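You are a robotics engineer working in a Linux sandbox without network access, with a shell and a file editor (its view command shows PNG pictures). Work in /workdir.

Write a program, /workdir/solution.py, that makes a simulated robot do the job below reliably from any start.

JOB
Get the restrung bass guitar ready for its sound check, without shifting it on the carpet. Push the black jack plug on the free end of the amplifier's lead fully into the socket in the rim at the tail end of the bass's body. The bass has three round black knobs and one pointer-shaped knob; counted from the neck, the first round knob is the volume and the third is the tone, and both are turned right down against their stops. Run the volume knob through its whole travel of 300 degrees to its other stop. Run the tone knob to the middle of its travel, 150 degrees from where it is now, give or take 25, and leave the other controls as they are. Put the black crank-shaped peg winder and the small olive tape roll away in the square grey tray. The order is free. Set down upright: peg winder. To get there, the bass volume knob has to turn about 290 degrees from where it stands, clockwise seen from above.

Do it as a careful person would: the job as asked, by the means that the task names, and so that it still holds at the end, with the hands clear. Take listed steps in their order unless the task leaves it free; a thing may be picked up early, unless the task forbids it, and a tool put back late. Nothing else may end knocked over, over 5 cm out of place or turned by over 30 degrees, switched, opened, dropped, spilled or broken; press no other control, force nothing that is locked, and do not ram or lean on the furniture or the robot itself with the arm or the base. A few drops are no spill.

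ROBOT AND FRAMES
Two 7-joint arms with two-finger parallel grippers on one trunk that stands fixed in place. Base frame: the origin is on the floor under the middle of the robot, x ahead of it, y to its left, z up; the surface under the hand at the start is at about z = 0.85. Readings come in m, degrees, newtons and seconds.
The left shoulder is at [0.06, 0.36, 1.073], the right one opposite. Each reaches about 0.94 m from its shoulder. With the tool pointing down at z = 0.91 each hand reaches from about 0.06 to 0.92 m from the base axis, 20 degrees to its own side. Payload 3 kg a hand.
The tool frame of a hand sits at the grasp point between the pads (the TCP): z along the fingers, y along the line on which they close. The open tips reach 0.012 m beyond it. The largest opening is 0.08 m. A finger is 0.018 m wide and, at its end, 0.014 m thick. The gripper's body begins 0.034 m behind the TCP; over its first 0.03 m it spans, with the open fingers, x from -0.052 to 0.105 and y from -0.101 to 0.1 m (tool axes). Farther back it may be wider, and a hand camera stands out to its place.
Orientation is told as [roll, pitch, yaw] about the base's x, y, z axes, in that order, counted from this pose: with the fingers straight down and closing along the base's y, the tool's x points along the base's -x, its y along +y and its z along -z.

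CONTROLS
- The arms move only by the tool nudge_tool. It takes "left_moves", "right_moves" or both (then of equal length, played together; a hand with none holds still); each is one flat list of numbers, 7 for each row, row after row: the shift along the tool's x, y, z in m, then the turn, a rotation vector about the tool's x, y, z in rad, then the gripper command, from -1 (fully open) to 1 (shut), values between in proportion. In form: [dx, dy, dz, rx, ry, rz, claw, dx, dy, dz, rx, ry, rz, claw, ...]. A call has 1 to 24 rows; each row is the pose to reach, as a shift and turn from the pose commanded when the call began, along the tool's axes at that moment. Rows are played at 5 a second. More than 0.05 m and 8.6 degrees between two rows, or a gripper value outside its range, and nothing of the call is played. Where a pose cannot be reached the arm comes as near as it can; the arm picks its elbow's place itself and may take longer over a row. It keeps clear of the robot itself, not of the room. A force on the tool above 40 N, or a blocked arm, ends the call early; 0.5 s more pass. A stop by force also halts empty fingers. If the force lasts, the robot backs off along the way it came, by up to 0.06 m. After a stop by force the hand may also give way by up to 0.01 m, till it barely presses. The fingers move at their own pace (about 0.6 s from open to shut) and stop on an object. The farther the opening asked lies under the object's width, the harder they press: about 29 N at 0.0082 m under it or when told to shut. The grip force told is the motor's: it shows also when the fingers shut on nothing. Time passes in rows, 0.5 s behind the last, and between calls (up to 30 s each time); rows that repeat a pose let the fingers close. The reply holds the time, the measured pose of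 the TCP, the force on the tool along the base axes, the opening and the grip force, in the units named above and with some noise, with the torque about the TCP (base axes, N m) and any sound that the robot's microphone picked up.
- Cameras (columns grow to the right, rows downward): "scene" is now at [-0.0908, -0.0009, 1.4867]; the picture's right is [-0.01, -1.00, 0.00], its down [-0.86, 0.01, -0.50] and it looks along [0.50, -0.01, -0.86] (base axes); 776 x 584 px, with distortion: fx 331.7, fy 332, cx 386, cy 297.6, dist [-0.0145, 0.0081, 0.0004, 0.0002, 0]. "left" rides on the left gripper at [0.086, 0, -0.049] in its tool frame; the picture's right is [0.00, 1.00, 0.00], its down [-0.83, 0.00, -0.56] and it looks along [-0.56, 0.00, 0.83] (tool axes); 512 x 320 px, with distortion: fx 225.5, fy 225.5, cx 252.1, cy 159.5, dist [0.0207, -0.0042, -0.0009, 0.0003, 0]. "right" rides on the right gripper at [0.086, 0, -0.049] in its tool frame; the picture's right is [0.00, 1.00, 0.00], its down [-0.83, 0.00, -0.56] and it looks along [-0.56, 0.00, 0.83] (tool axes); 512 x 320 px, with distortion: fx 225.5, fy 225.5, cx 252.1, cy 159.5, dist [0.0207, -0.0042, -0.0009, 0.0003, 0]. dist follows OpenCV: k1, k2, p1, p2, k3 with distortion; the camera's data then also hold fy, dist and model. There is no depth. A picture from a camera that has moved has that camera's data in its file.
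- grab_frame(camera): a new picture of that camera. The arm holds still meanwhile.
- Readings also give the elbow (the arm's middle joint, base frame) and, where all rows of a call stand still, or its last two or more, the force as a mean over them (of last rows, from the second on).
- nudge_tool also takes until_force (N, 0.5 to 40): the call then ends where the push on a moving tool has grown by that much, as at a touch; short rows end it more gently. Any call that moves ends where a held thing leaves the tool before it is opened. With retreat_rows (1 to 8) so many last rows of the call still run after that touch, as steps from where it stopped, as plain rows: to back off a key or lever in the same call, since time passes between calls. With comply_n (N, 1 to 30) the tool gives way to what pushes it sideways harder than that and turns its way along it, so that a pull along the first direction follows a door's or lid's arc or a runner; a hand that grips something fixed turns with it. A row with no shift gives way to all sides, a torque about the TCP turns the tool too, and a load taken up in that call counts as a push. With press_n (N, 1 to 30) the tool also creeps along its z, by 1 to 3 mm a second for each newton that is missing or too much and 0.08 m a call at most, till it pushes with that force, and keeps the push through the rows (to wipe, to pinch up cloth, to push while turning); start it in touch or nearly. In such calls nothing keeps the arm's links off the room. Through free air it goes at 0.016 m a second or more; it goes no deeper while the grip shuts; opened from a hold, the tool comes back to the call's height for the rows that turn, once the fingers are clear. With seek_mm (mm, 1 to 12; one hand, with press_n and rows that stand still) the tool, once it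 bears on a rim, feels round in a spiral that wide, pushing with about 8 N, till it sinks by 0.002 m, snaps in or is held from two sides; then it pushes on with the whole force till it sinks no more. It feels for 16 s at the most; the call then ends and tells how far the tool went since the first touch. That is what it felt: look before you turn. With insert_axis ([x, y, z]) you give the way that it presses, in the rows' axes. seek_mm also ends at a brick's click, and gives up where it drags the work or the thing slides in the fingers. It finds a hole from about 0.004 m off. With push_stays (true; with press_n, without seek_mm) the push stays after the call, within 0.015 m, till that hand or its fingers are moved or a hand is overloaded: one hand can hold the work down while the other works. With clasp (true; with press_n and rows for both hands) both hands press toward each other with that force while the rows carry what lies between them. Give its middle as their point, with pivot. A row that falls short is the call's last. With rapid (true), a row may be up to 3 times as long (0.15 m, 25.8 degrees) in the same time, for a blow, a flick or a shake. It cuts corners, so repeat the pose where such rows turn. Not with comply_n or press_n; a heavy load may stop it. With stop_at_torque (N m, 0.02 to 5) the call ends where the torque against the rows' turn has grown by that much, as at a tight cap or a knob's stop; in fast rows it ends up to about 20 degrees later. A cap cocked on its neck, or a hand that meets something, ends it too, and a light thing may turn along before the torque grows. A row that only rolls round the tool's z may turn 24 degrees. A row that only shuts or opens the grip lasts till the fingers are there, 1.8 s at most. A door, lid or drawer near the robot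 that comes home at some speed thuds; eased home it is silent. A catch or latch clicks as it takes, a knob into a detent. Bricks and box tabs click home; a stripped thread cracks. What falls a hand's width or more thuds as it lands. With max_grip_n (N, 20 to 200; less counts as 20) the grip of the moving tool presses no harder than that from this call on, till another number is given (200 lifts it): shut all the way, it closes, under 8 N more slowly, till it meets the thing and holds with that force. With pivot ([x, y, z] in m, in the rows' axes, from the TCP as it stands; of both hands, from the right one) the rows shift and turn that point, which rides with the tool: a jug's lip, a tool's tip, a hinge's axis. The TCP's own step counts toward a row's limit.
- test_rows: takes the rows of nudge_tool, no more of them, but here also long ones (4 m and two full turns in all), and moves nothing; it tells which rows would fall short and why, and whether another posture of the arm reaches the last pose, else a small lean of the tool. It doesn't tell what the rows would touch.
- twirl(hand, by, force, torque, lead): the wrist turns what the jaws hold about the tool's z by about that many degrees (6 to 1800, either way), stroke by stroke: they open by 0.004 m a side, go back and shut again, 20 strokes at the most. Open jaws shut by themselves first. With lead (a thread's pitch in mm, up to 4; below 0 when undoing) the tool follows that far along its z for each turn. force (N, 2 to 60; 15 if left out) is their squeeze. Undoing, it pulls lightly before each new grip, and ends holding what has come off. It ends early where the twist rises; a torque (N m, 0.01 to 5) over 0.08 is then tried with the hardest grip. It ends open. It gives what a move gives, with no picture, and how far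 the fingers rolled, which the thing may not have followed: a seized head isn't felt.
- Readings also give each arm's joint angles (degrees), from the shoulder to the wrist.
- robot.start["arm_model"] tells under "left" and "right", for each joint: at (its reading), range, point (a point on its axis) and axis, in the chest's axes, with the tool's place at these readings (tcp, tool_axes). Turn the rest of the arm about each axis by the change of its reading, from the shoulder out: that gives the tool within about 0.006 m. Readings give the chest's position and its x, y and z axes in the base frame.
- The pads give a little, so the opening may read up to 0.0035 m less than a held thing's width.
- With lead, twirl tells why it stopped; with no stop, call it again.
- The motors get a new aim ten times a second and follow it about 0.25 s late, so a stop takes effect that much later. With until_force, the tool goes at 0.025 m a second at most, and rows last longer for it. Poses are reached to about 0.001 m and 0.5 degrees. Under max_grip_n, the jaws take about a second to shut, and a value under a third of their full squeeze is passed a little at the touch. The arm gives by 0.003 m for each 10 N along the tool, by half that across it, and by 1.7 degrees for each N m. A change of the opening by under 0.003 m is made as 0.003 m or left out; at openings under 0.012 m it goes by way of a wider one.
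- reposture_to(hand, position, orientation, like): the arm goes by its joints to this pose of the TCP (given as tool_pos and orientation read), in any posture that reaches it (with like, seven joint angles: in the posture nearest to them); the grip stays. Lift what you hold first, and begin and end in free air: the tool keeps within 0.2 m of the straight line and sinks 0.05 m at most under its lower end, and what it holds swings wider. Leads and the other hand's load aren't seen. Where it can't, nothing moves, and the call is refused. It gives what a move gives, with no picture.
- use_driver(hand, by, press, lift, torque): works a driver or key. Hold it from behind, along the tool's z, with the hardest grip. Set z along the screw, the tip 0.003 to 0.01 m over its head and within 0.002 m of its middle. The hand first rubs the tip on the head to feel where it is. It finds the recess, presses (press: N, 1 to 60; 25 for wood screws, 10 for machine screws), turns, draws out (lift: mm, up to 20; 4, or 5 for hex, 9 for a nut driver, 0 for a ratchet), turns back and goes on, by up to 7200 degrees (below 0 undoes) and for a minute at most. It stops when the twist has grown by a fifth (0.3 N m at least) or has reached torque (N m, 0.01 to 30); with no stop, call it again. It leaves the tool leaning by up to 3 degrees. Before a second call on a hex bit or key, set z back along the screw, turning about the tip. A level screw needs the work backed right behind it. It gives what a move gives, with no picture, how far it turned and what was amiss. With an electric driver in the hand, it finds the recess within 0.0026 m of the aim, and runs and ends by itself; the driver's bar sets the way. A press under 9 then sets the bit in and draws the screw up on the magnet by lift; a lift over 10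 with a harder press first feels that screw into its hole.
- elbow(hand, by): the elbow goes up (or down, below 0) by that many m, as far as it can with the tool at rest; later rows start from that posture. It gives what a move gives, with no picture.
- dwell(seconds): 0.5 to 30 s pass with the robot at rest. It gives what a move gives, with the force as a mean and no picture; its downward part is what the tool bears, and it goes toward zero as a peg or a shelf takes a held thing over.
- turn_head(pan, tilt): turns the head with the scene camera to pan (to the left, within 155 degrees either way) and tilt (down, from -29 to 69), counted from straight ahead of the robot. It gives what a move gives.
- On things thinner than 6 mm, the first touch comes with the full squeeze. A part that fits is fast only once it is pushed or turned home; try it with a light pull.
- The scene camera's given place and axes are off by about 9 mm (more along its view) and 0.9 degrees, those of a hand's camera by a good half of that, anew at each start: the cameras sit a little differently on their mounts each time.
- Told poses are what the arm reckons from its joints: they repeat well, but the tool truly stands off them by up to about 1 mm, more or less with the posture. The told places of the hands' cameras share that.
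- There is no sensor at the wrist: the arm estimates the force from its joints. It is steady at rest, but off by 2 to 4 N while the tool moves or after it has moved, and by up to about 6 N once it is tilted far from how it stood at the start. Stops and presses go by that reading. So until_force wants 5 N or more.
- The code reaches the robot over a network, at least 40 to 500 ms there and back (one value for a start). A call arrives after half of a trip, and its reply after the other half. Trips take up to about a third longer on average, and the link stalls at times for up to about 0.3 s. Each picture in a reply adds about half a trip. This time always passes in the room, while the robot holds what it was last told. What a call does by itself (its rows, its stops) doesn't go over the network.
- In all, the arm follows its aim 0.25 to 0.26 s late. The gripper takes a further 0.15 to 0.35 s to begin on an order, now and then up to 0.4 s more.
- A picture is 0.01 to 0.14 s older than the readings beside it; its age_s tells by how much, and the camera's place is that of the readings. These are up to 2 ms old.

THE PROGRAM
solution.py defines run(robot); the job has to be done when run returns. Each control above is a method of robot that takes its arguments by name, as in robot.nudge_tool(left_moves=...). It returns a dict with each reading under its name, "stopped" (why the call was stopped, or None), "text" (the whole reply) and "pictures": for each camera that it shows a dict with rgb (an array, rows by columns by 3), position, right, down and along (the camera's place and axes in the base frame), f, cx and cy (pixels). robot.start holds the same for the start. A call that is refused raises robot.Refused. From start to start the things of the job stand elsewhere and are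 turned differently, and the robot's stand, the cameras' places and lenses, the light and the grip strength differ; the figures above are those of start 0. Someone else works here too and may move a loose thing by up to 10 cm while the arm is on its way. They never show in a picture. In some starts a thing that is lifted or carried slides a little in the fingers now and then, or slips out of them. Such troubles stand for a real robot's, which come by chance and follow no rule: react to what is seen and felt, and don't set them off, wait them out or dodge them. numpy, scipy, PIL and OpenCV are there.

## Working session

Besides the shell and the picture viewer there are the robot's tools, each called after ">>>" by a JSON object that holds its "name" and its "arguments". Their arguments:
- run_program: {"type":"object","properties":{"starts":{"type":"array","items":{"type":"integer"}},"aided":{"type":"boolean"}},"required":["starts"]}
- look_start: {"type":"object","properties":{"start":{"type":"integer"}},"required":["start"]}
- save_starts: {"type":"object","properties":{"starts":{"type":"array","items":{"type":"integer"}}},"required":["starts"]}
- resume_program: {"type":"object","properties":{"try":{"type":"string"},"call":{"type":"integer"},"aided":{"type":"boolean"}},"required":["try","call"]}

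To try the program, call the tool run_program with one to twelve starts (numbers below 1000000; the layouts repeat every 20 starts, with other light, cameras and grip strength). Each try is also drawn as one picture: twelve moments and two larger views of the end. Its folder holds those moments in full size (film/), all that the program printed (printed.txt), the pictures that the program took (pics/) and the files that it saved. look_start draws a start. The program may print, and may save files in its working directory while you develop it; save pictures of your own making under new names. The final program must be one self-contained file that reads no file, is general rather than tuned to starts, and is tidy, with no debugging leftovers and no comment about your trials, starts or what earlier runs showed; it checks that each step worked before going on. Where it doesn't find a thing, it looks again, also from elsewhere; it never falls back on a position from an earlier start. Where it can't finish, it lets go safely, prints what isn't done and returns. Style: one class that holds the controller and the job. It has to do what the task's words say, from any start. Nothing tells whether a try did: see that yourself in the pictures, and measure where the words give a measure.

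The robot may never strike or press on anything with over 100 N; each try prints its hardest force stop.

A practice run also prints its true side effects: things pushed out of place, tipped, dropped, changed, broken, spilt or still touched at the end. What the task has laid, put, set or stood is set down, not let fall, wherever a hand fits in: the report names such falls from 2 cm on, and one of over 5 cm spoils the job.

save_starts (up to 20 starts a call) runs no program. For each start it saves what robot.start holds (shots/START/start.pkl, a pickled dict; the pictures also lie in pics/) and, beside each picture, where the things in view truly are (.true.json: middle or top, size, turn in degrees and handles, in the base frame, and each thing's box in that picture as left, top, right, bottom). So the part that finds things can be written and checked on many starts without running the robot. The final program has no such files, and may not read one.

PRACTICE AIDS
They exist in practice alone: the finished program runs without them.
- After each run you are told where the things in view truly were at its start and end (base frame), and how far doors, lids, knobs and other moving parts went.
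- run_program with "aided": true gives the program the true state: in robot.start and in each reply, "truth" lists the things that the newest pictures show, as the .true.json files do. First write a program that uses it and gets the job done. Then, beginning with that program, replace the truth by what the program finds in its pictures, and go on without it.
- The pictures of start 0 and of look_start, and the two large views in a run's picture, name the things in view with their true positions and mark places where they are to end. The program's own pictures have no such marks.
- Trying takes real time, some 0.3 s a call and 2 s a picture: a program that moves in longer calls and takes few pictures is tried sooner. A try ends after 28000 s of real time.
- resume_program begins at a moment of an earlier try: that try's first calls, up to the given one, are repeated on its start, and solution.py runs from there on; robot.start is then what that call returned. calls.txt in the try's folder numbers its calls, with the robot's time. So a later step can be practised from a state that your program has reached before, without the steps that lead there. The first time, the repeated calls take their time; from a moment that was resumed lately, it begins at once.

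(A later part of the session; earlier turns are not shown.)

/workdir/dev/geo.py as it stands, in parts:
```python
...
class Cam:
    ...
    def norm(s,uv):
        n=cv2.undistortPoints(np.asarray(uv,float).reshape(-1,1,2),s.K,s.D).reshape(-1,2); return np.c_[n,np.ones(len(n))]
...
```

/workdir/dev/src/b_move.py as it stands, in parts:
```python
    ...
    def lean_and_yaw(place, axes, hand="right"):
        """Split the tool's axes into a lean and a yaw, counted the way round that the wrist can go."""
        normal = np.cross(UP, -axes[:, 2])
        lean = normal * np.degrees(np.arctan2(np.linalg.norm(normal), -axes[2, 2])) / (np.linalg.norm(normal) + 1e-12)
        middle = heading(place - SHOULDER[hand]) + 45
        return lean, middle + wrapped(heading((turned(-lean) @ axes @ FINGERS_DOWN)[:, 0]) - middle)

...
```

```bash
        return self.snap()

    def look_at(self, place, distance, unlike=None):
        """A picture of a place from a safe pose, turned away from a yaw that has been tried."""
        options = list(product(np.arange(0, 360, 20), (0, -15), (0, 0.05)))
        poses = [(place + facing(yaw, pitch) @ [back, 0, -distance], facing(yaw, pitch)) for yaw, pitch, back in options]
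        now = self.lean_and_yaw(*self.pose())[1]
        cost = self.hazard(poses, OPEN, self.obstacles()) + [
            abs(wrapped(yaw - now)) / 180 - pitch / 20 + 10 * back + 3 * (unlike is not None and abs(wrapped(yaw - unlike)) < 60)
            for yaw, pitch, back in options]
        return self.look_from(*poses[cost.argmin()])

    def seek(self, name, views, middle, reach):
        """Find a thing in the views and note it; true if it is there."""
        models = {"tape": [TAPE], "winder": [WINDER], "tray": [TRAY], "plug": [PLUG], "bass": [KNOBS],
                  "amplifier": [AMPLIFIER]}[name]
        thing = self.find(models, views, (*middle[:2], BENCH), reach)
        if thing.quality > GOOD_FIT - 0.15 * (name == "amplifier"):
            self.note(name, thing, views)
            return True
        return False

    def note(self, name, thing, views):
        """Remember where a thing stands, on the bench or on the tray's floor."""
        if name in ("tape", "winder") and "tray" in self.things:
            height = BENCH + TRAY_FLOOR * (self.room_in_tray(thing.place[None]) > 0)
            if abs(height - thing.place[2]) > 0.001:
                thing = self.fit(thing.model, views, (*thing.place[:2], height, thing.yaw))
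        self.things[name] = thing

    def survey(self, names):
        """Look over the bench for these things, from more places for as long as one is missing."""
        self.opening["right"] = OPEN
        views, missing = [], list(names)
        for stations in (SURVEY, FARTHER_SURVEY):
            new = [self.look_from(place, facing(*angles)) for place, angles in stations]
            views += new
            if self.wood is None:
                self.learn_wood(views)
                self.calibrate(views)
            missing = [name for name in missing if not self.seek(name, views, (0.6, -0.3 if name == "bass" else -0.58), 0.4)]
            if not missing:
                break

    def search(self, name):
        """Find a thing that is no longer where it was: first nearby, then all over the bench."""
        last = self.things.get(name)
        if last:
            views, yaw = [], None
            for distance in (0.2, 0.17):
                views.append(self.look_at(np.array([*last.place[:2], BENCH]), distance, yaw))
                yaw = self.lean_and_yaw(*self.pose())[1]
            if self.seek(name, views, last.place, 0.2):
                return
            del self.things[name]
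        self.survey([name])
        if name not in self.things:
            raise RuntimeError(f"the {name} is not to be seen")

    def still_there(self, name, view):
        """Update a thing from a new view; false if it has moved, or has had to be searched for."""
        old = self.things[name]
        new = self.fit(old.model, [view], (*old.place, old.yaw))
        if new.quality > max(GOOD_FIT, old.quality - 0.2) and np.linalg.norm(new.place - old.place) < 0.007:
            self.things[name] = new
            return True
        if not self.seek(name, [view], old.place, 0.14):
            if self.held:
                return None
            self.search(name)
            return False
        new = self.things[name]
        return (new.model is old.model and np.linalg.norm(new.place - old.place) < 0.007
                and abs(wrapped(new.yaw - old.yaw, new.model.symmetry or 1)) < 15)

    # Putting the winder and the tape away

    def room_in_tray(self, points):
        """How far these points are, at the least, inside the tray's walls."""
        tray = self.things["tray"]
        return (TRAY_HALF - TRAY_WALL - abs((points - tray.place) @ tray.axes)[..., :2]).min((-1, -2))

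    def is_stowed(self, name):
        thing = self.things[name]
        return (thing.model in (TAPE, WINDER)
                and self.room_in_tray(np.vstack(thing.model.parts) @ thing.axes.T + thing.place) > -0.005)

    def approach(self, grasp, back, lift):
        """The poses that lead to a grasp: high up, then just clear of the thing."""
        place, axes = grasp
        above = place + axes @ [0, 0, -lift]
        hover = above + axes @ [back, 0, 0] * [1, 1, 0]
        return [(np.array([*hover[:2], max(CRUISE, hover[2] + 0.02)]), axes), (above, axes), grasp]

    def grasps(self, name):
        """Ways to take a standing thing, each with its cost, the best first."""
        thing, obstacles = self.things[name], self.obstacles([name])
        opening = (TAPE_WIDTH if name == "tape" else HANDLE_WIDTH) + 0.016
        tips = block((-0.009, 0.009), (-opening / 2 - 0.014, opening / 2 + 0.014), (0.012,))
        plans = []
        for pitch in (0, -8, -15, 12, 24):
            options = list(product(thing.yaw + np.arange(0, 360, 15), (0, -10, 10) if name == "tape" else (0,), (0, 0.07)))
            paths = []
            for yaw, roll, back in options:
                axes = facing(yaw, pitch, roll)
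                height = 0.003 - (tips @ axes[2]).min() if name == "tape" else HANDLE_GRIP
                paths.append(self.approach((thing.place + height * UP, axes), back, 0.024 if name == "tape" else 0.034))
            poses = [pose for hover, above, grasp in paths
                     for pose in (hover, ((hover[0] + above[0]) / 2, above[1]), above, grasp)]
            costs = self.hazard(poses, opening, obstacles).reshape(-1, 4).max(1)
            offset = (thing.place - paths[0][2][0]) @ facing(thing.yaw, pitch)
            further = self.spots(name, offset, facing(thing.yaw, pitch).T @ thing.axes, pitch, coarse=True)[0].cost
            for (yaw, roll, back), path, cost in zip(options, paths, costs):
                askew = abs(np.cos(np.radians(yaw - thing.yaw))) if name == "winder" else 0
                cost += further + askew + (abs(pitch) + 2 * abs(roll)) / 20 + 5 * back
                plans.append(SimpleNamespace(cost=cost, path=path, pitch=pitch, yaw=yaw, opening=opening))
        return sorted(plans, key=lambda plan: plan.cost)

    def spots(self, name, offset, attitude, pitch, coarse=False):
        """Poses that set a thing down in the tray, given how it sits in the tool frame, the best first."""
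        tray, model = self.things["tray"], TAPE if name == "tape" else WINDER
        other = self.things.get("winder" if name == "tape" else "tape")
        shared = other is not None and self.room_in_tray(other.place[None]) > 0
        points = np.vstack([part[::len(part) // 12 + 1] for part in model.parts]) @ attitude.T + offset
        grid = np.linspace(-0.03, 0.03, 5 if coarse else 11)
        bases = block(grid, grid, (TRAY_FLOOR,)) @ tray.axes.T + tray.place
        poses = [(base - axes @ offset, axes) for yaw in tray.yaw + np.arange(0, 360, 30 if coarse else 15)
                 for axes in [facing(yaw, pitch)] for base in bases]
        outlines = np.array([points @ axes.T + place for place, axes in poses])
        room = self.room_in_tray(outlines)
        if shared:
            apart = outlines[:, :, None, :2] - (np.vstack(other.model.parts)[::3] @ other.axes.T + other.place)[:, :2]
            room = np.minimum(room, np.linalg.norm(apart, axis=3).min((1, 2)) - 0.004)
        fitting = np.flatnonzero(room > min(0.006, room.max() - 0.002))
        poses, room = [poses[k] for k in fitting], room[fitting]
        opening = (TAPE_WIDTH if name == "tape" else HANDLE_WIDTH) + 0.008
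        costs = self.hazard(poses, opening, self.obstacles([name])) + 10 * ramp(room, 0.016, 0) ** 2
        now = self.lean_and_yaw(*self.pose())[1]
        for k, (place, axes) in enumerate(poses):
            if not shared:
                costs[k] -= (60 if name == "tape" else 120) * np.linalg.norm((place + axes @ offset - tray.place)[:2])
            if not coarse:
                costs[k] += abs(self.lean_and_yaw(place, axes)[1] - now) / 120
        return [SimpleNamespace(cost=costs[k], pose=poses[k]) for k in costs.argsort()[:8]]

    def lower(self, pose, force=8):
        """Move to a pose gently; true unless something is in the way."""
        return any(self.go(pose, step=0.005, until_force=force) for _ in range(2))

    def take(self, name, plan, width, squeeze):
        """Follow a plan to a thing, looking on the way, and shut the fingers on it; true if it is held."""
        hover, above, grasp = plan.path
        planned = self.things[name].place
        if not self.still_there(name, self.look_from(*hover)):
            return False
        self.opening["right"] = plan.opening
        self.go((above[0] + self.things[name].place - planned, above[1]), step=0.02)
        seen = self.things[name]
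        new = self.fit(seen.model, [self.snap()], (*seen.place, seen.yaw))
        if new.quality > GOOD_FIT - 0.2 and np.linalg.norm(new.place - seen.place) < 0.005:
            if self.lower((grasp[0] + seen.place - planned, grasp[1])):
                self.grip(0, max_grip_n=squeeze)
                if self.gripping(width):
                    self.held = name
                    return True
                self.grip(plan.opening)
        self.go((above[0] + seen.place - planned, above[1]), (hover[0], hover[1]), step=0.02)
        return False

    def let_go(self, width):
        """Open the fingers a little and draw them back."""
        self.grip(width + 0.008)
        self.held = None
        place, axes = self.pose()
        self.go((place + axes @ [0, 0, -0.035], axes), step=0.012)

    def stow(self, name, plan):
        """One try at carrying a standing thing to the tray and setting it down there."""
        width = TAPE_WIDTH if name == "tape" else HANDLE_WIDTH
        if not self.take(name, plan, width, 20 if name == "tape" else 200):
            return
        thing, (place, axes) = self.things[name], self.pose()
        upright = facing(plan.yaw, plan.pitch)
        offset = (thing.place - place) @ upright * [1, 0, 1]
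        attitude = upright.T @ thing.axes
        self.rise(place[2] - thing.place[2] + BENCH + CARRY, step=0.012)
        for _ in range(3):
            if not self.gripping(width):
                break
            spots = self.spots(name, offset, attitude, plan.pitch)
            place, axes = next((spot for spot in spots if self.in_reach(spot.pose)), spots[0]).pose
            planned = self.things["tray"].place
            if not self.travel(place + (CARRY - TRAY_FLOOR) * UP, axes) or not self.gripping(width):
                continue
            view = self.snap()
            self.hide(view, (np.vstack(thing.model.parts) @ attitude.T * 1.15 + offset) @ axes.T + self.pose()[0])
            there = self.still_there("tray", view)
            if there is None:
                break
            if there:
                self.go((place + self.things["tray"].place - planned + 0.014 * UP, axes), step=0.008)
                self.go((place + self.things["tray"].place - planned - 0.001 * UP, axes), step=0.003, until_force=7)
                break
        self.put_down(width, offset, attitude)

    def put_down(self, width, offset, attitude):
        """Let go of the load on whatever is under it, and note where it should now be."""
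        name, (place, axes) = self.held, self.pose()
        base = place + axes @ offset
        if self.gripping(width) and base[2] > BENCH + TRAY_FLOOR + 0.012:
            self.go((place + (BENCH - base[2]) * UP, axes), step=0.003, until_force=7)
        self.let_go(width)
        thing = self.things[name]
        thing.axes = axes @ attitude
        thing.yaw = heading(thing.axes[:, 0])
        thing.axes = turned(thing.yaw * UP)
        thing.place = np.array([*base[:2], BENCH + TRAY_FLOOR * (self.room_in_tray(base[None]) > 0)])

    def check(self, name):
        """Look at where a thing should be, and at the tray."""
        view = self.look_at(self.things[name].place, 0.14)
        if self.room_in_tray(self.things[name].place[None]) > -0.03:
            self.still_there("tray", view)
        self.still_there(name, view)

    def tidy(self):
        for name in ("tray", "tape", "winder"):
            if name not in self.things:
                self.search(name)
        for _ in range(10):
            plans = {name: self.grasps(name) for name in ("tape", "winder") if not self.is_stowed(name)}
            if not plans:
                return
            name = min(plans, key=lambda key: plans[key][0].cost + 2 * (key == "winder"))
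            plan = next((plan for plan in plans[name][:10] if self.in_reach(*plan.path)), None)
            if plan is None:
                raise RuntimeError(f"the {name} is out of reach")
            self.stow(name, plan)
            self.check(name)
        raise RuntimeError("the winder and the tape are not both in the tray")

    # The knobs

    def read_knobs(self):
        """Look at the knobs from two sides: note where the bass is, and return each knob's place and index line."""
        for _ in range(3):
            if "bass" not in self.things:
                self.search("bass")
            bass = self.things["bass"]
            above = bass.place + bass.axes @ [-0.004, 0.042, 0.12]
            views = [self.look_from(above, facing(bass.yaw + yaw)) for yaw in (10, 100)]
            rough = self.fit(KNOBS, views, (*bass.place, bass.yaw))
            caps = {name: self.fit(CAP, views, (*rough.place + rough.axes @ cap, 0), (0, 1, 2))
                    for name, cap in CAPS.items()}
            if min(cap.quality for cap in caps.values()) > GOOD_FIT:
                break
            self.search("bass")
        else:
            raise RuntimeError("the knobs are not to be seen")
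        rough.yaw = wrapped(heading(caps["volume"].place - caps["tone"].place) - heading(CAPS["volume"]))
        rough.axes = turned(rough.yaw * UP)
        rough.place = np.array([*caps["tone"].place[:2], BENCH])
        self.things["bass"] = rough
        angles, radii = np.meshgrid(np.radians(np.arange(360)), np.linspace(0.0092, 0.0118, 6))
        ring = np.stack([radii * np.cos(angles), radii * np.sin(angles), np.full_like(radii, -0.0005)], -1)
        for cap in caps.values():
            points = cap.place + ring @ self.bass_top().T
            lines = np.min([self.sample(view, self.evidence(view, "cap"), points).mean(0) for view in views], axis=0)
            cap.line = np.convolve(np.tile(lines, 3), np.hanning(17), "same")[360:720].argmax()
        return caps

    def bass_top(self):
        """The axes of the bass's top, which slopes up towards the neck."""
        slope = np.degrees(np.arctan2(CAPS["volume"][2] - CAPS["tone"][2], CAPS["volume"][1]))
        return self.things["bass"].axes @ turned([slope, 0, 0])

    def turn_knob(self, cap, yaws, angle, to_stop):
        """Turn a knob clockwise in strokes between two yaws; true if it met its stop."""
        top, stopped = self.bass_top(), False
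        seat = cap.place + 0.001 * top[:, 2]
        first = yaws[0] if angle > 0 else yaws[1]
        self.travel(seat + 0.03 * top[:, 2], top @ facing(first))
        self.grip(KNOB_WIDTH + 0.009)
        if not self.lower((seat, top @ facing(first))):
            raise RuntimeError("the fingers do not get round the knob")
        count = int(np.ceil(abs(angle) / (yaws[0] - yaws[1])))
        strokes = [(angle / count, 7.5, {})] * count if abs(angle) > 1 else []
        for stroke, pace, options in strokes + [(30, 1.5, {"stop_at_torque": 0.15})] * to_stop:
            self.go((seat, top @ facing(first)))
            self.grip(0, max_grip_n=20)
            if not self.gripping(KNOB_WIDTH):
                self.grip(KNOB_WIDTH + 0.009)
                break
            rolls = np.radians(np.linspace(0, stroke, int(np.ceil(abs(stroke) / pace)) + 1)[1:])
            stopped = not self.nudge([(0, 0, 0, 0, 0, roll) for roll in rolls], **options)
            self.grip(KNOB_WIDTH + 0.009)
            if stopped:
                break
        self.go((seat + 0.03 * top[:, 2], self.pose()[1]), step=0.015)
        return stopped

    def set_knobs(self):
        caps = self.read_knobs()
        zero = {name: cap.line for name, cap in caps.items()}
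        tone, volume, at_stop = 0, 0, False
        for _ in range(4):
            if abs(tone - 150) > 8:
                self.turn_knob(caps["tone"], (116, 41), 150 - tone, False)
            if not (at_stop and volume > 290):
                at_stop = self.turn_knob(caps["volume"], (140, 69), max(282 - volume, 0), True)
            caps = self.read_knobs()
            tone, volume = ((zero[name] - caps[name].line + 30) % 360 - 30 for name in ("tone", "volume"))
            if abs(tone - 150) <= 8 and at_stop and volume > 290:
                return
        raise RuntimeError(f"the volume is turned by {volume} degrees and the tone by {tone}")

    # The plug

    def hold_bass(self):
        """Press on the bare top of the body with the left hand, so that the plug cannot push the bass away."""
        bass = self.things["bass"]
        spot, axes = bass.place + bass.axes @ BARE_TOP + 0.012 * UP, facing(0)
        self.opening["left"] = 0
        self.go((spot + 0.15 * UP, axes), (spot + 0.015 * UP, axes), hand="left")
        for _ in range(3):
            self.go((spot - 0.008 * UP, axes), hand="left", step=0.003, until_force=6)
            if self.pose("left")[0][2] < spot[2] + 0.004:
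                break
        self.nudge(np.zeros((8, 6)), "left", press_n=20, push_stays=True)
        if self.state["left_contact_force"][2] < 10:
            raise RuntimeError("the left hand does not bear on the bass")

    def look_at_socket(self, offsets):
        bass = self.things["bass"]
        socket, yaw = bass.place + bass.axes @ SOCKET_PLACE, bass.yaw + SOCKET_YAW
        views = []
        for turn, pitch, height in offsets:
            place = socket + turned((yaw + turn) * UP) @ [-0.035, 0, height]
            if views:
                self.go((place, facing(yaw + turn, pitch)))
            else:
                self.opening["right"] = OPEN
                self.travel(place, facing(yaw + turn, pitch))
            views.append(self.snap())
        return socket, yaw, views

    def find_socket(self):
        """The socket's mouth, and axes whose x runs into it."""
        for offsets in ([(20, -5, 0.06), (-20, -12, 0.045)], [(0, -10, 0.07), (35, -10, 0.05)]):
            socket, yaw, views = self.look_at_socket(offsets)
            ring = self.fit(SOCKET, views, (*socket, yaw), (0, 1))
            if ring.quality > GOOD_FIT:
                return ring.place, ring.axes @ turned([0, -SOCKET_RISE, 0])
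            self.read_knobs()
        raise RuntimeError("the socket is not to be seen")

    def take_plug(self):
        """Take the plug by its barrel; return the place of its tip in the tool frame, or None."""
        if "plug" not in self.things:
            self.search("plug")
        plug = self.things["plug"]
        barrel = plug.place + plug.axes @ [-0.012, 0, 0]
        views = [self.look_from(barrel + 0.11 * UP, facing(plug.yaw + turn)) for turn in (70, 0)]
        if not self.seek("plug", views, plug.place, 0.12):
            self.search("plug")
            return None
        if np.linalg.norm(self.things["plug"].place - plug.place) > 0.02:
            return None
        plug = self.things["plug"]
        grasp = plug.place + plug.axes @ [-0.0122, 0, 0.0137], facing(plug.yaw)
        plan = SimpleNamespace(path=self.approach(grasp, 0, 0.02), opening=0.028)
        if not self.take("plug", plan, 2 * BARREL_RADIUS, 200):
            return None
        plug, (place, axes) = self.things["plug"], self.pose()
        return np.array([-((plug.place - place) @ plug.axes)[0] - PIN_LENGTH, 0, place[2] - BENCH - BARREL_RADIUS])

    def insert(self, tip, mouth, socket_axes):
        """Carry the plug to the socket and push it home; true if it went in all the way."""
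        way, axes = socket_axes[:, 0], socket_axes @ FINGERS_DOWN
        width = 2 * BARREL_RADIUS

        def at(depth):
            return mouth + depth * way - axes @ tip, axes

        def depth():
            place, now = self.pose()
            return (place + now @ tip - mouth) @ way
        place, now = self.pose()
        self.go((place + 0.02 * UP, now), step=0.01)
        if not self.gripping(width):
            return False
        self.go((at(-0.03)[0] + 0.008 * UP, axes), at(-0.012), step=0.02)
        if not self.gripping(width):
            return False
        self.snap()
        self.go(at(-0.004), step=0.004)
        self.go(at(PIN_LENGTH), step=0.004, until_force=8)
        if depth() < 0.012:
            self.nudge(np.zeros((3, 6)), press_n=10, seek_mm=6, insert_axis=[-1, 0, 0])
        if depth() < 0.012:
            return False
        self.nudge(np.zeros((12, 6)), press_n=24, insert_axis=[-1, 0, 0])
        return depth() > PIN_LENGTH - 0.002

    def plug_in(self):
        self.hold_bass()
        for _ in range(6):
            mouth, socket_axes = self.find_socket()
            tip = self.take_plug()
            if tip is None:
                continue
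            done = self.insert(tip, mouth, socket_axes)
            self.let_go(2 * BARREL_RADIUS)
            self.look_at_socket([(-50, 0, 0.06), (40, 0, 0.06)])
            if done:
                self.rise(BENCH + 0.25, "left")
                return
        raise RuntimeError("the plug is not home in the socket")

    # The job

    def run(self):
        self.go((np.array([0.42, 0.3, 1.28]), facing(0)), hand="left")
        self.survey(["amplifier", "bass", "plug", "tray", "tape", "winder"])
        for what, step in (("putting the winder and the tape away", self.tidy), ("setting the knobs", self.set_knobs),
                           ("plugging the lead in", self.plug_in)):
            try:
                step()
            except (RuntimeError, self.robot.Refused) as trouble:
                print(f"Not done: {what}: {trouble}")
        self.rise(BENCH + 0.25)
        self.rise(BENCH + 0.25, "left")


def run(robot):
    SoundCheck(robot).run()
E
cat > src/z_debug.py <<'E'


# ---- development logging
import functools, time as _time
def _f(x):
    if isinstance(x, SimpleNamespace):
        d=vars(x)
        if 'quality' in d: return 'Thing(%s %.0f q%.2f c%.0f%s%s)'%(np.round(x.place,4).tolist(),x.yaw,x.quality,x.cover,' line %d'%x.line if 'line' in d else '',' LYING' if getattr(x.model,'lying',None) is not None else '')
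        if 'rgb' in d: return 'view'
        if 'path' in d: return 'Plan(%s)'%{k:np.round(v,3).tolist() for k,v in d.items() if k in('cost','pitch','yaw')}
        if 'pose' in d: return 'Spot(%.2f %s)'%(x.cost,np.round(x.pose[0],3).tolist())
        return 'ns'
    if isinstance(x,np.ndarray): return str(np.round(x,4).tolist()) if x.size<7 else 'arr'
    if isinstance(x,dict): return '{'+', '.join('%s:%s'%(k,_f(v)) for k,v in x.items())+'}'
    if isinstance(x,(list,tuple)): return '['+', '.join(_f(v) for v in x[:3])+']'
    return '%.4g'%x if isinstance(x,float) else str(x)
def _wrap(name):
    fn=getattr(SoundCheck,name)
    @functools.wraps(fn)
    def g(self,*a,**k):
        r=fn(self,*a,**k)
        LOG.write('%7.1f %s(%s) -> %s\n'%(self.state['clock'],name,_f(a[:1]) if name in('take','seek','still_there','stow','search','check','grasps','spots','turn_knob') else '',_f(r[:1] if name in('grasps','spots') else r))); 
        if name in('seek','still_there','take') and a[0] in self.things: LOG.write('           = %s\n'%_f(self.things[a[0]]))
        LOG.flush(); return r
    setattr(SoundCheck,name,g)
for _n in _LOGGED:
    if hasattr(SoundCheck,_n): _wrap(_n)
class _Spy:
    def __init__(s,r): s.r=r; s.start=r.start; s.Refused=r.Refused; s.n=0
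    def __getattr__(s,n):
        def f(**k):
            d=getattr(s.r,n)(**k); s.n+=1
            h='left' if 'left_moves' in k else 'right'
            o={a:b for a,b in k.items() if 'moves' not in a}
            extra=[l for l in d['text'].split('\n') if not l.startswith(('clock','left_','right_','chest','head pan','right joints allow','left joints allow'))] if n!='grab_frame' else []
            if n=='nudge_tool': LOG.write('   #%d %s %s %s F%s M%s gap %s %s %s\n'%(s.n,h[0],d[h+'_tool_pos'],d[h+'_orientation'],d[h+'_contact_force'],d[h+'_moment'][2],d[h+'_finger_gap'],o or '',' || '.join(extra)))
            else: LOG.write('   #%d %s %s\n'%(s.n,n,' || '.join(extra)[:150]))
            if 'truth' in d and n=='grab_frame':
                LOG.write('        truth '+'; '.join('%s %s %s %s'%(t['name'].split()[-2],t['centre'],t.get('yaw'),t.get('tilt')) for t in d['truth'] if t['name'] in('peg winder','olive masking tape roll','grey tray','black jack plug') and 'centre' in t)+'\n')
            LOG.flush(); return d
        return f
def run(robot):
    global LOG
    LOG=open('log.txt','w')
    job=SoundCheck(_Spy(robot)); job.run(); LOG.write('END %s\n'%job.state['clock']); LOG.close()
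E
sed -i 's/^import functools, time as _time/import functools, time as _time\n_LOGGED="seek still_there take stow search check grasps spots read_knobs turn_knob find_socket take_plug insert hold_bass stand_up plug_is_home plug_in_hand".split()/' src/z_debug.py
cat > build.sh <<'E'
#!/bin/bash
# build.sh [final]
cd /workdir/dev/src
if [ "$1" = final ]; then cat a_head.py b_move.py c_see.py d_job.py > ../../solution.py; else cat a_head.py b_move.py c_see.py d_job.py z_debug.py > ../../solution.py; fi
python3 -m py_compile ../../solution.py
E
chmod +x build.sh; ./build.sh
python3 - <<'E'
s=open('off.py').read()
s=s.replace("open('/workdir/dev/src/a_head.py').read()+open('/workdir/dev/src/c_see.py').read()","''.join(open('/workdir/dev/src/'+f).read() for f in ('a_head.py','b_move.py','c_see.py','d_job.py'))")
s=s.replace("j=S.SoundCheck.__new__(S.SoundCheck); j.views=[]; j.calibrated=[]; j.matches=[]; j.mount=np.zeros(6); return j","return S.SoundCheck(types.SimpleNamespace(start={'right_tool_pos':[0.55,-0.45,1.15],'right_orientation':[0,15,90],'right_finger_gap':0.08}))")
open('off.py','w').write(s)
E
cat > t5.py <<'E'
from off import *
from multiprocessing import Pool
from types import SimpleNamespace as NS
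def th(m,p,y): return NS(model=m,place=np.r_[p[:2],0.85],yaw=y,axes=S.turned(y*S.UP),quality=0.9)
def world(s):
    j=new(); T=truth(s); o=off(s); W=T['peg winder']; y=np.radians(W['yaw'])
    j.things=dict(amplifier=th(S.AMPLIFIER,o+[.828,-.66,0],0),bass=th(S.KNOBS,o+[.684,-.1865,0],0),tray=th(S.TRAY,T['grey tray']['centre'],T['grey tray']['yaw']),tape=th(S.TAPE,T['olive masking tape roll']['centre'],0),winder=th(S.WINDER,np.array(W['centre'])+0.015*np.array([np.cos(y),np.sin(y),0]),W['yaw']))
    return j
def one(s):
    j=world(s); out=str(s); t=time.time()
    for n in ('tape','winder'):
        p=j.grasps(n)[0]; e=S.Rotation.from_matrix(p.path[2][1]@S.FINGERS_DOWN).as_euler('xyz',degrees=True)
        out+=' | %s cost %.1f ori %s back %.2f'%(n,p.cost,e.round().tolist(),np.linalg.norm((p.path[0][0]-p.path[1][0])[:2]))
    return out+' %.1fs'%(time.time()-t)
if __name__=='__main__':
    for r in Pool(2).imap(one,sorted(RUNS)): print(r,flush=True)
E
OMP_NUM_THREADS=1 python3 t5.py
```

```text
20 | tape cost 1.4 ori [0.0, 0.0, 15.0] back 0.00 | winder cost -3.6 ori [0.0, 0.0, -21.0] back 0.00 1.1s
21 | tape cost 2.5 ori [0.0, 0.0, 30.0] back 0.00 | winder cost -3.6 ori [0.0, 0.0, 70.0] back 0.00 1.2s
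22 | tape cost 1.5 ori [0.0, 0.0, 0.0] back 0.00 | winder cost -3.5 ori [0.0, 0.0, -73.0] back 0.00 0.6s
23 | tape cost 1.4 ori [0.0, 0.0, 15.0] back 0.00 | winder cost -3.6 ori [0.0, 0.0, 98.0] back 0.00 1.0s
24 | tape cost 1.4 ori [0.0, 0.0, 0.0] back 0.00 | winder cost -3.5 ori [0.0, 0.0, -51.0] back 0.00 0.6s
25 | tape cost 1.4 ori [0.0, 0.0, 15.0] back 0.00 | winder cost -3.5 ori [0.0, 0.0, -32.0] back 0.00 0.9s
26 | tape cost 1.4 ori [0.0, 0.0, 15.0] back 0.00 | winder cost -3.6 ori [0.0, 0.0, -30.0] back 0.00 1.0s
27 | tape cost 3.0 ori [-0.0, -15.0, -30.0] back 0.00 | winder cost -3.6 ori [0.0, 0.0, -33.0] back 0.00 1.0s
28 | tape cost 1.4 ori [0.0, 0.0, 15.0] back 0.00 | winder cost -3.6 ori [0.0, 0.0, -22.0] back 0.00 1.2s
29 | tape cost 1.4 ori [0.0, 0.0, 30.0] back 0.00 | winder cost -3.6 ori [0.0, 0.0, 95.0] back 0.00 0.8s
30 | tape cost 1.7 ori [0.0, 0.0, 0.0] back 0.00 | winder cost -3.7 ori [0.0, 0.0, -6.0] back 0.00 0.7s
31 | tape cost 1.4 ori [0.0, 0.0, 0.0] back 0.00 | winder cost -3.5 ori [0.0, 0.0, 77.0] back 0.00 0.8s
32 | tape cost 1.5 ori [0.0, 0.0, 0.0] back 0.00 | winder cost -3.7 ori [0.0, 0.0, -9.0] back 0.00 0.5s
33 | tape cost 1.4 ori [0.0, 0.0, 0.0] back 0.00 | winder cost -3.6 ori [0.0, 0.0, 92.0] back 0.00 1.0s
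34 | tape cost 1.4 ori [0.0, 0.0, 0.0] back 0.00 | winder cost -3.5 ori [0.0, 0.0, 94.0] back 0.00 1.1s
35 | tape cost 1.4 ori [0.0, 0.0, -15.0] back 0.00 | winder cost -3.6 ori [0.0, 0.0, -1.0] back 0.00 0.7s
36 | tape cost 1.6 ori [0.0, 0.0, 0.0] back 0.00 | winder cost -3.5 ori [0.0, 0.0, -51.0] back 0.00 0.6s
37 | tape cost 1.4 ori [0.0, 0.0, 0.0] back 0.00 | winder cost -3.5 ori [0.0, 0.0, 70.0] back 0.00 1.1s
38 | tape cost 5.8 ori [-10.0, -15.0, 30.0] back 0.07 | winder cost -3.7 ori [0.0, 0.0, -19.0] back 0.00 1.1s
39 | tape cost 4.3 ori [10.0, -15.0, 75.0] back 0.00 | winder cost -3.6 ori [0.0, 0.0, 76.0] back 0.00 1.0s
```

```bash
cd /workdir/dev; python3 - <<'E'
p='src/d_job.py'; s=open(p).read()
s=s.replace('''        for k, (place, axes) in enumerate(poses):
            if not shared:
                costs[k] -= (60 if name == "tape" else 120) * np.linalg.norm((place + axes @ offset - tray.place)[:2])
            if not coarse:
                costs[k] += abs(self.lean_and_yaw(place, axes)[1] - now) / 120
''','''        for k, (place, axes) in enumerate([] if coarse else poses):
            costs[k] += abs(self.lean_and_yaw(place, axes)[1] - now) / 120
            if not shared:
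                costs[k] -= (60 if name == "tape" else 120) * np.linalg.norm((place + axes @ offset - tray.place)[:2])
''').replace("2 * (key == \"winder\")","1.5 * (key == \"winder\")")
open(p,'w').write(s)
E
./build.sh
```

```text
(no output)
```

>>> {"name": "run_program", "arguments": {"starts": [40], "aided": true}}

```text
start 40: the program ran to its end; ended at 169 s after 114 calls; force stops 0; side effects: none; picture: runs/010_start40/film.png
truly, at the start (base frame, m): black jack plug middle [0.583, -0.4, 0.856], turned -90.0 degrees; bass guitar middle [0.566, 0.244, 0.911], turned 38.0 degrees; bass volume knob middle [0.675, -0.101, 0.904], turned to 0.0 degrees (shut 0.0, open 300.0); bass tone knob middle [0.684, -0.187, 0.898], turned to 0.0 degrees (shut 0.0, open 300.0); peg winder middle [0.498, -0.457, 0.887], turned -111.0 degrees; grey tray top [0.38, -0.478, 0.854], turned -26.0 degrees; olive masking tape roll middle [0.561, -0.729, 0.859], turned 15.0 degrees; grey tray middle [0.38, -0.478, 0.862], turned -26.0 degrees
truly, at the end (base frame, m): black jack plug middle [0.583, -0.4, 0.856], turned -90.0 degrees; bass guitar middle [0.567, 0.244, 0.911], turned 38.0 degrees; bass volume knob middle [0.674, -0.102, 0.904], turned to 299.1 degrees (shut 0.0, open 300.0); bass tone knob middle [0.684, -0.187, 0.898], turned to 151.3 degrees (shut 0.0, open 300.0); peg winder middle [0.402, -0.5, 0.891], turned -116.0 degrees; grey tray top [0.38, -0.478, 0.854], turned -26.0 degrees; olive masking tape roll middle [0.361, -0.464, 0.863], turned -26.0 degrees; bass boost knob middle [0.684, -0.145, 0.901], turned to 20.0 degrees (shut 0.0, open 300.0); pickup selector switch middle [0.509, 0.132, 0.927], turned to 0.0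 degrees (shut -22.0, open 22.0); filter pointer knob middle [0.667, -0.226, 0.894], turned to 135.0 degrees (shut 0.0, open 150.0); copper desoldering braid middle [0.843, -0.029, 0.853]; contact cleaner can middle [0.929, -0.114, 0.907], turned -70.0 degrees; purple guitar pick middle [0.943, 0.008, 1.007], turned -90.0 degrees; green guitar pick middle [0.93, 0.034, 1.006], turned -70.0 degrees; black guitar pick middle [0.949, 0.026, 1.006], turned 110.0 degrees; instrument lead middle [0.654, -0.419, 0.886]
truly, parts that move: bass volume knob turns from 0 (shut) to 300 (open) degrees: 0 at the start, 0 to 299.1 on the way, 299.1 at the end; bass tone knob turns from 0 (shut) to 300 (open) degrees: 0 at the start, 0 to 151.3 on the way, 151.3 at the end; amplifier volume knob turns from 0 (shut) to 300 (open) degrees: 0 at the start, 0 to 0 on the way, 0 at the end; amplifier power switch turns from -22 (shut) to 22 (open) degrees: -22 at the start, -22 to -22 on the way, -22 at the end; filter pointer knob turns from 0 (shut) to 150 (open) degrees: 135 at the start, 135 to 135 on the way, 135 at the end; bass boost knob turns from 0 (shut) to 300 (open) degrees: 20 at the start, 20 to 20 on the way, 20 at the end; pickup selector switch turns from -22 (shut) to 22 (open) degrees: 0 at the start, 0 to 0 on the way, 0 at the end; preamp switch turns from -22 (shut) to 22 (open) degrees: 22 at the start, 22 to 22 on the way, 22 at the end
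Not done: plugging the lead in: the left hand does not bear on the bass
```

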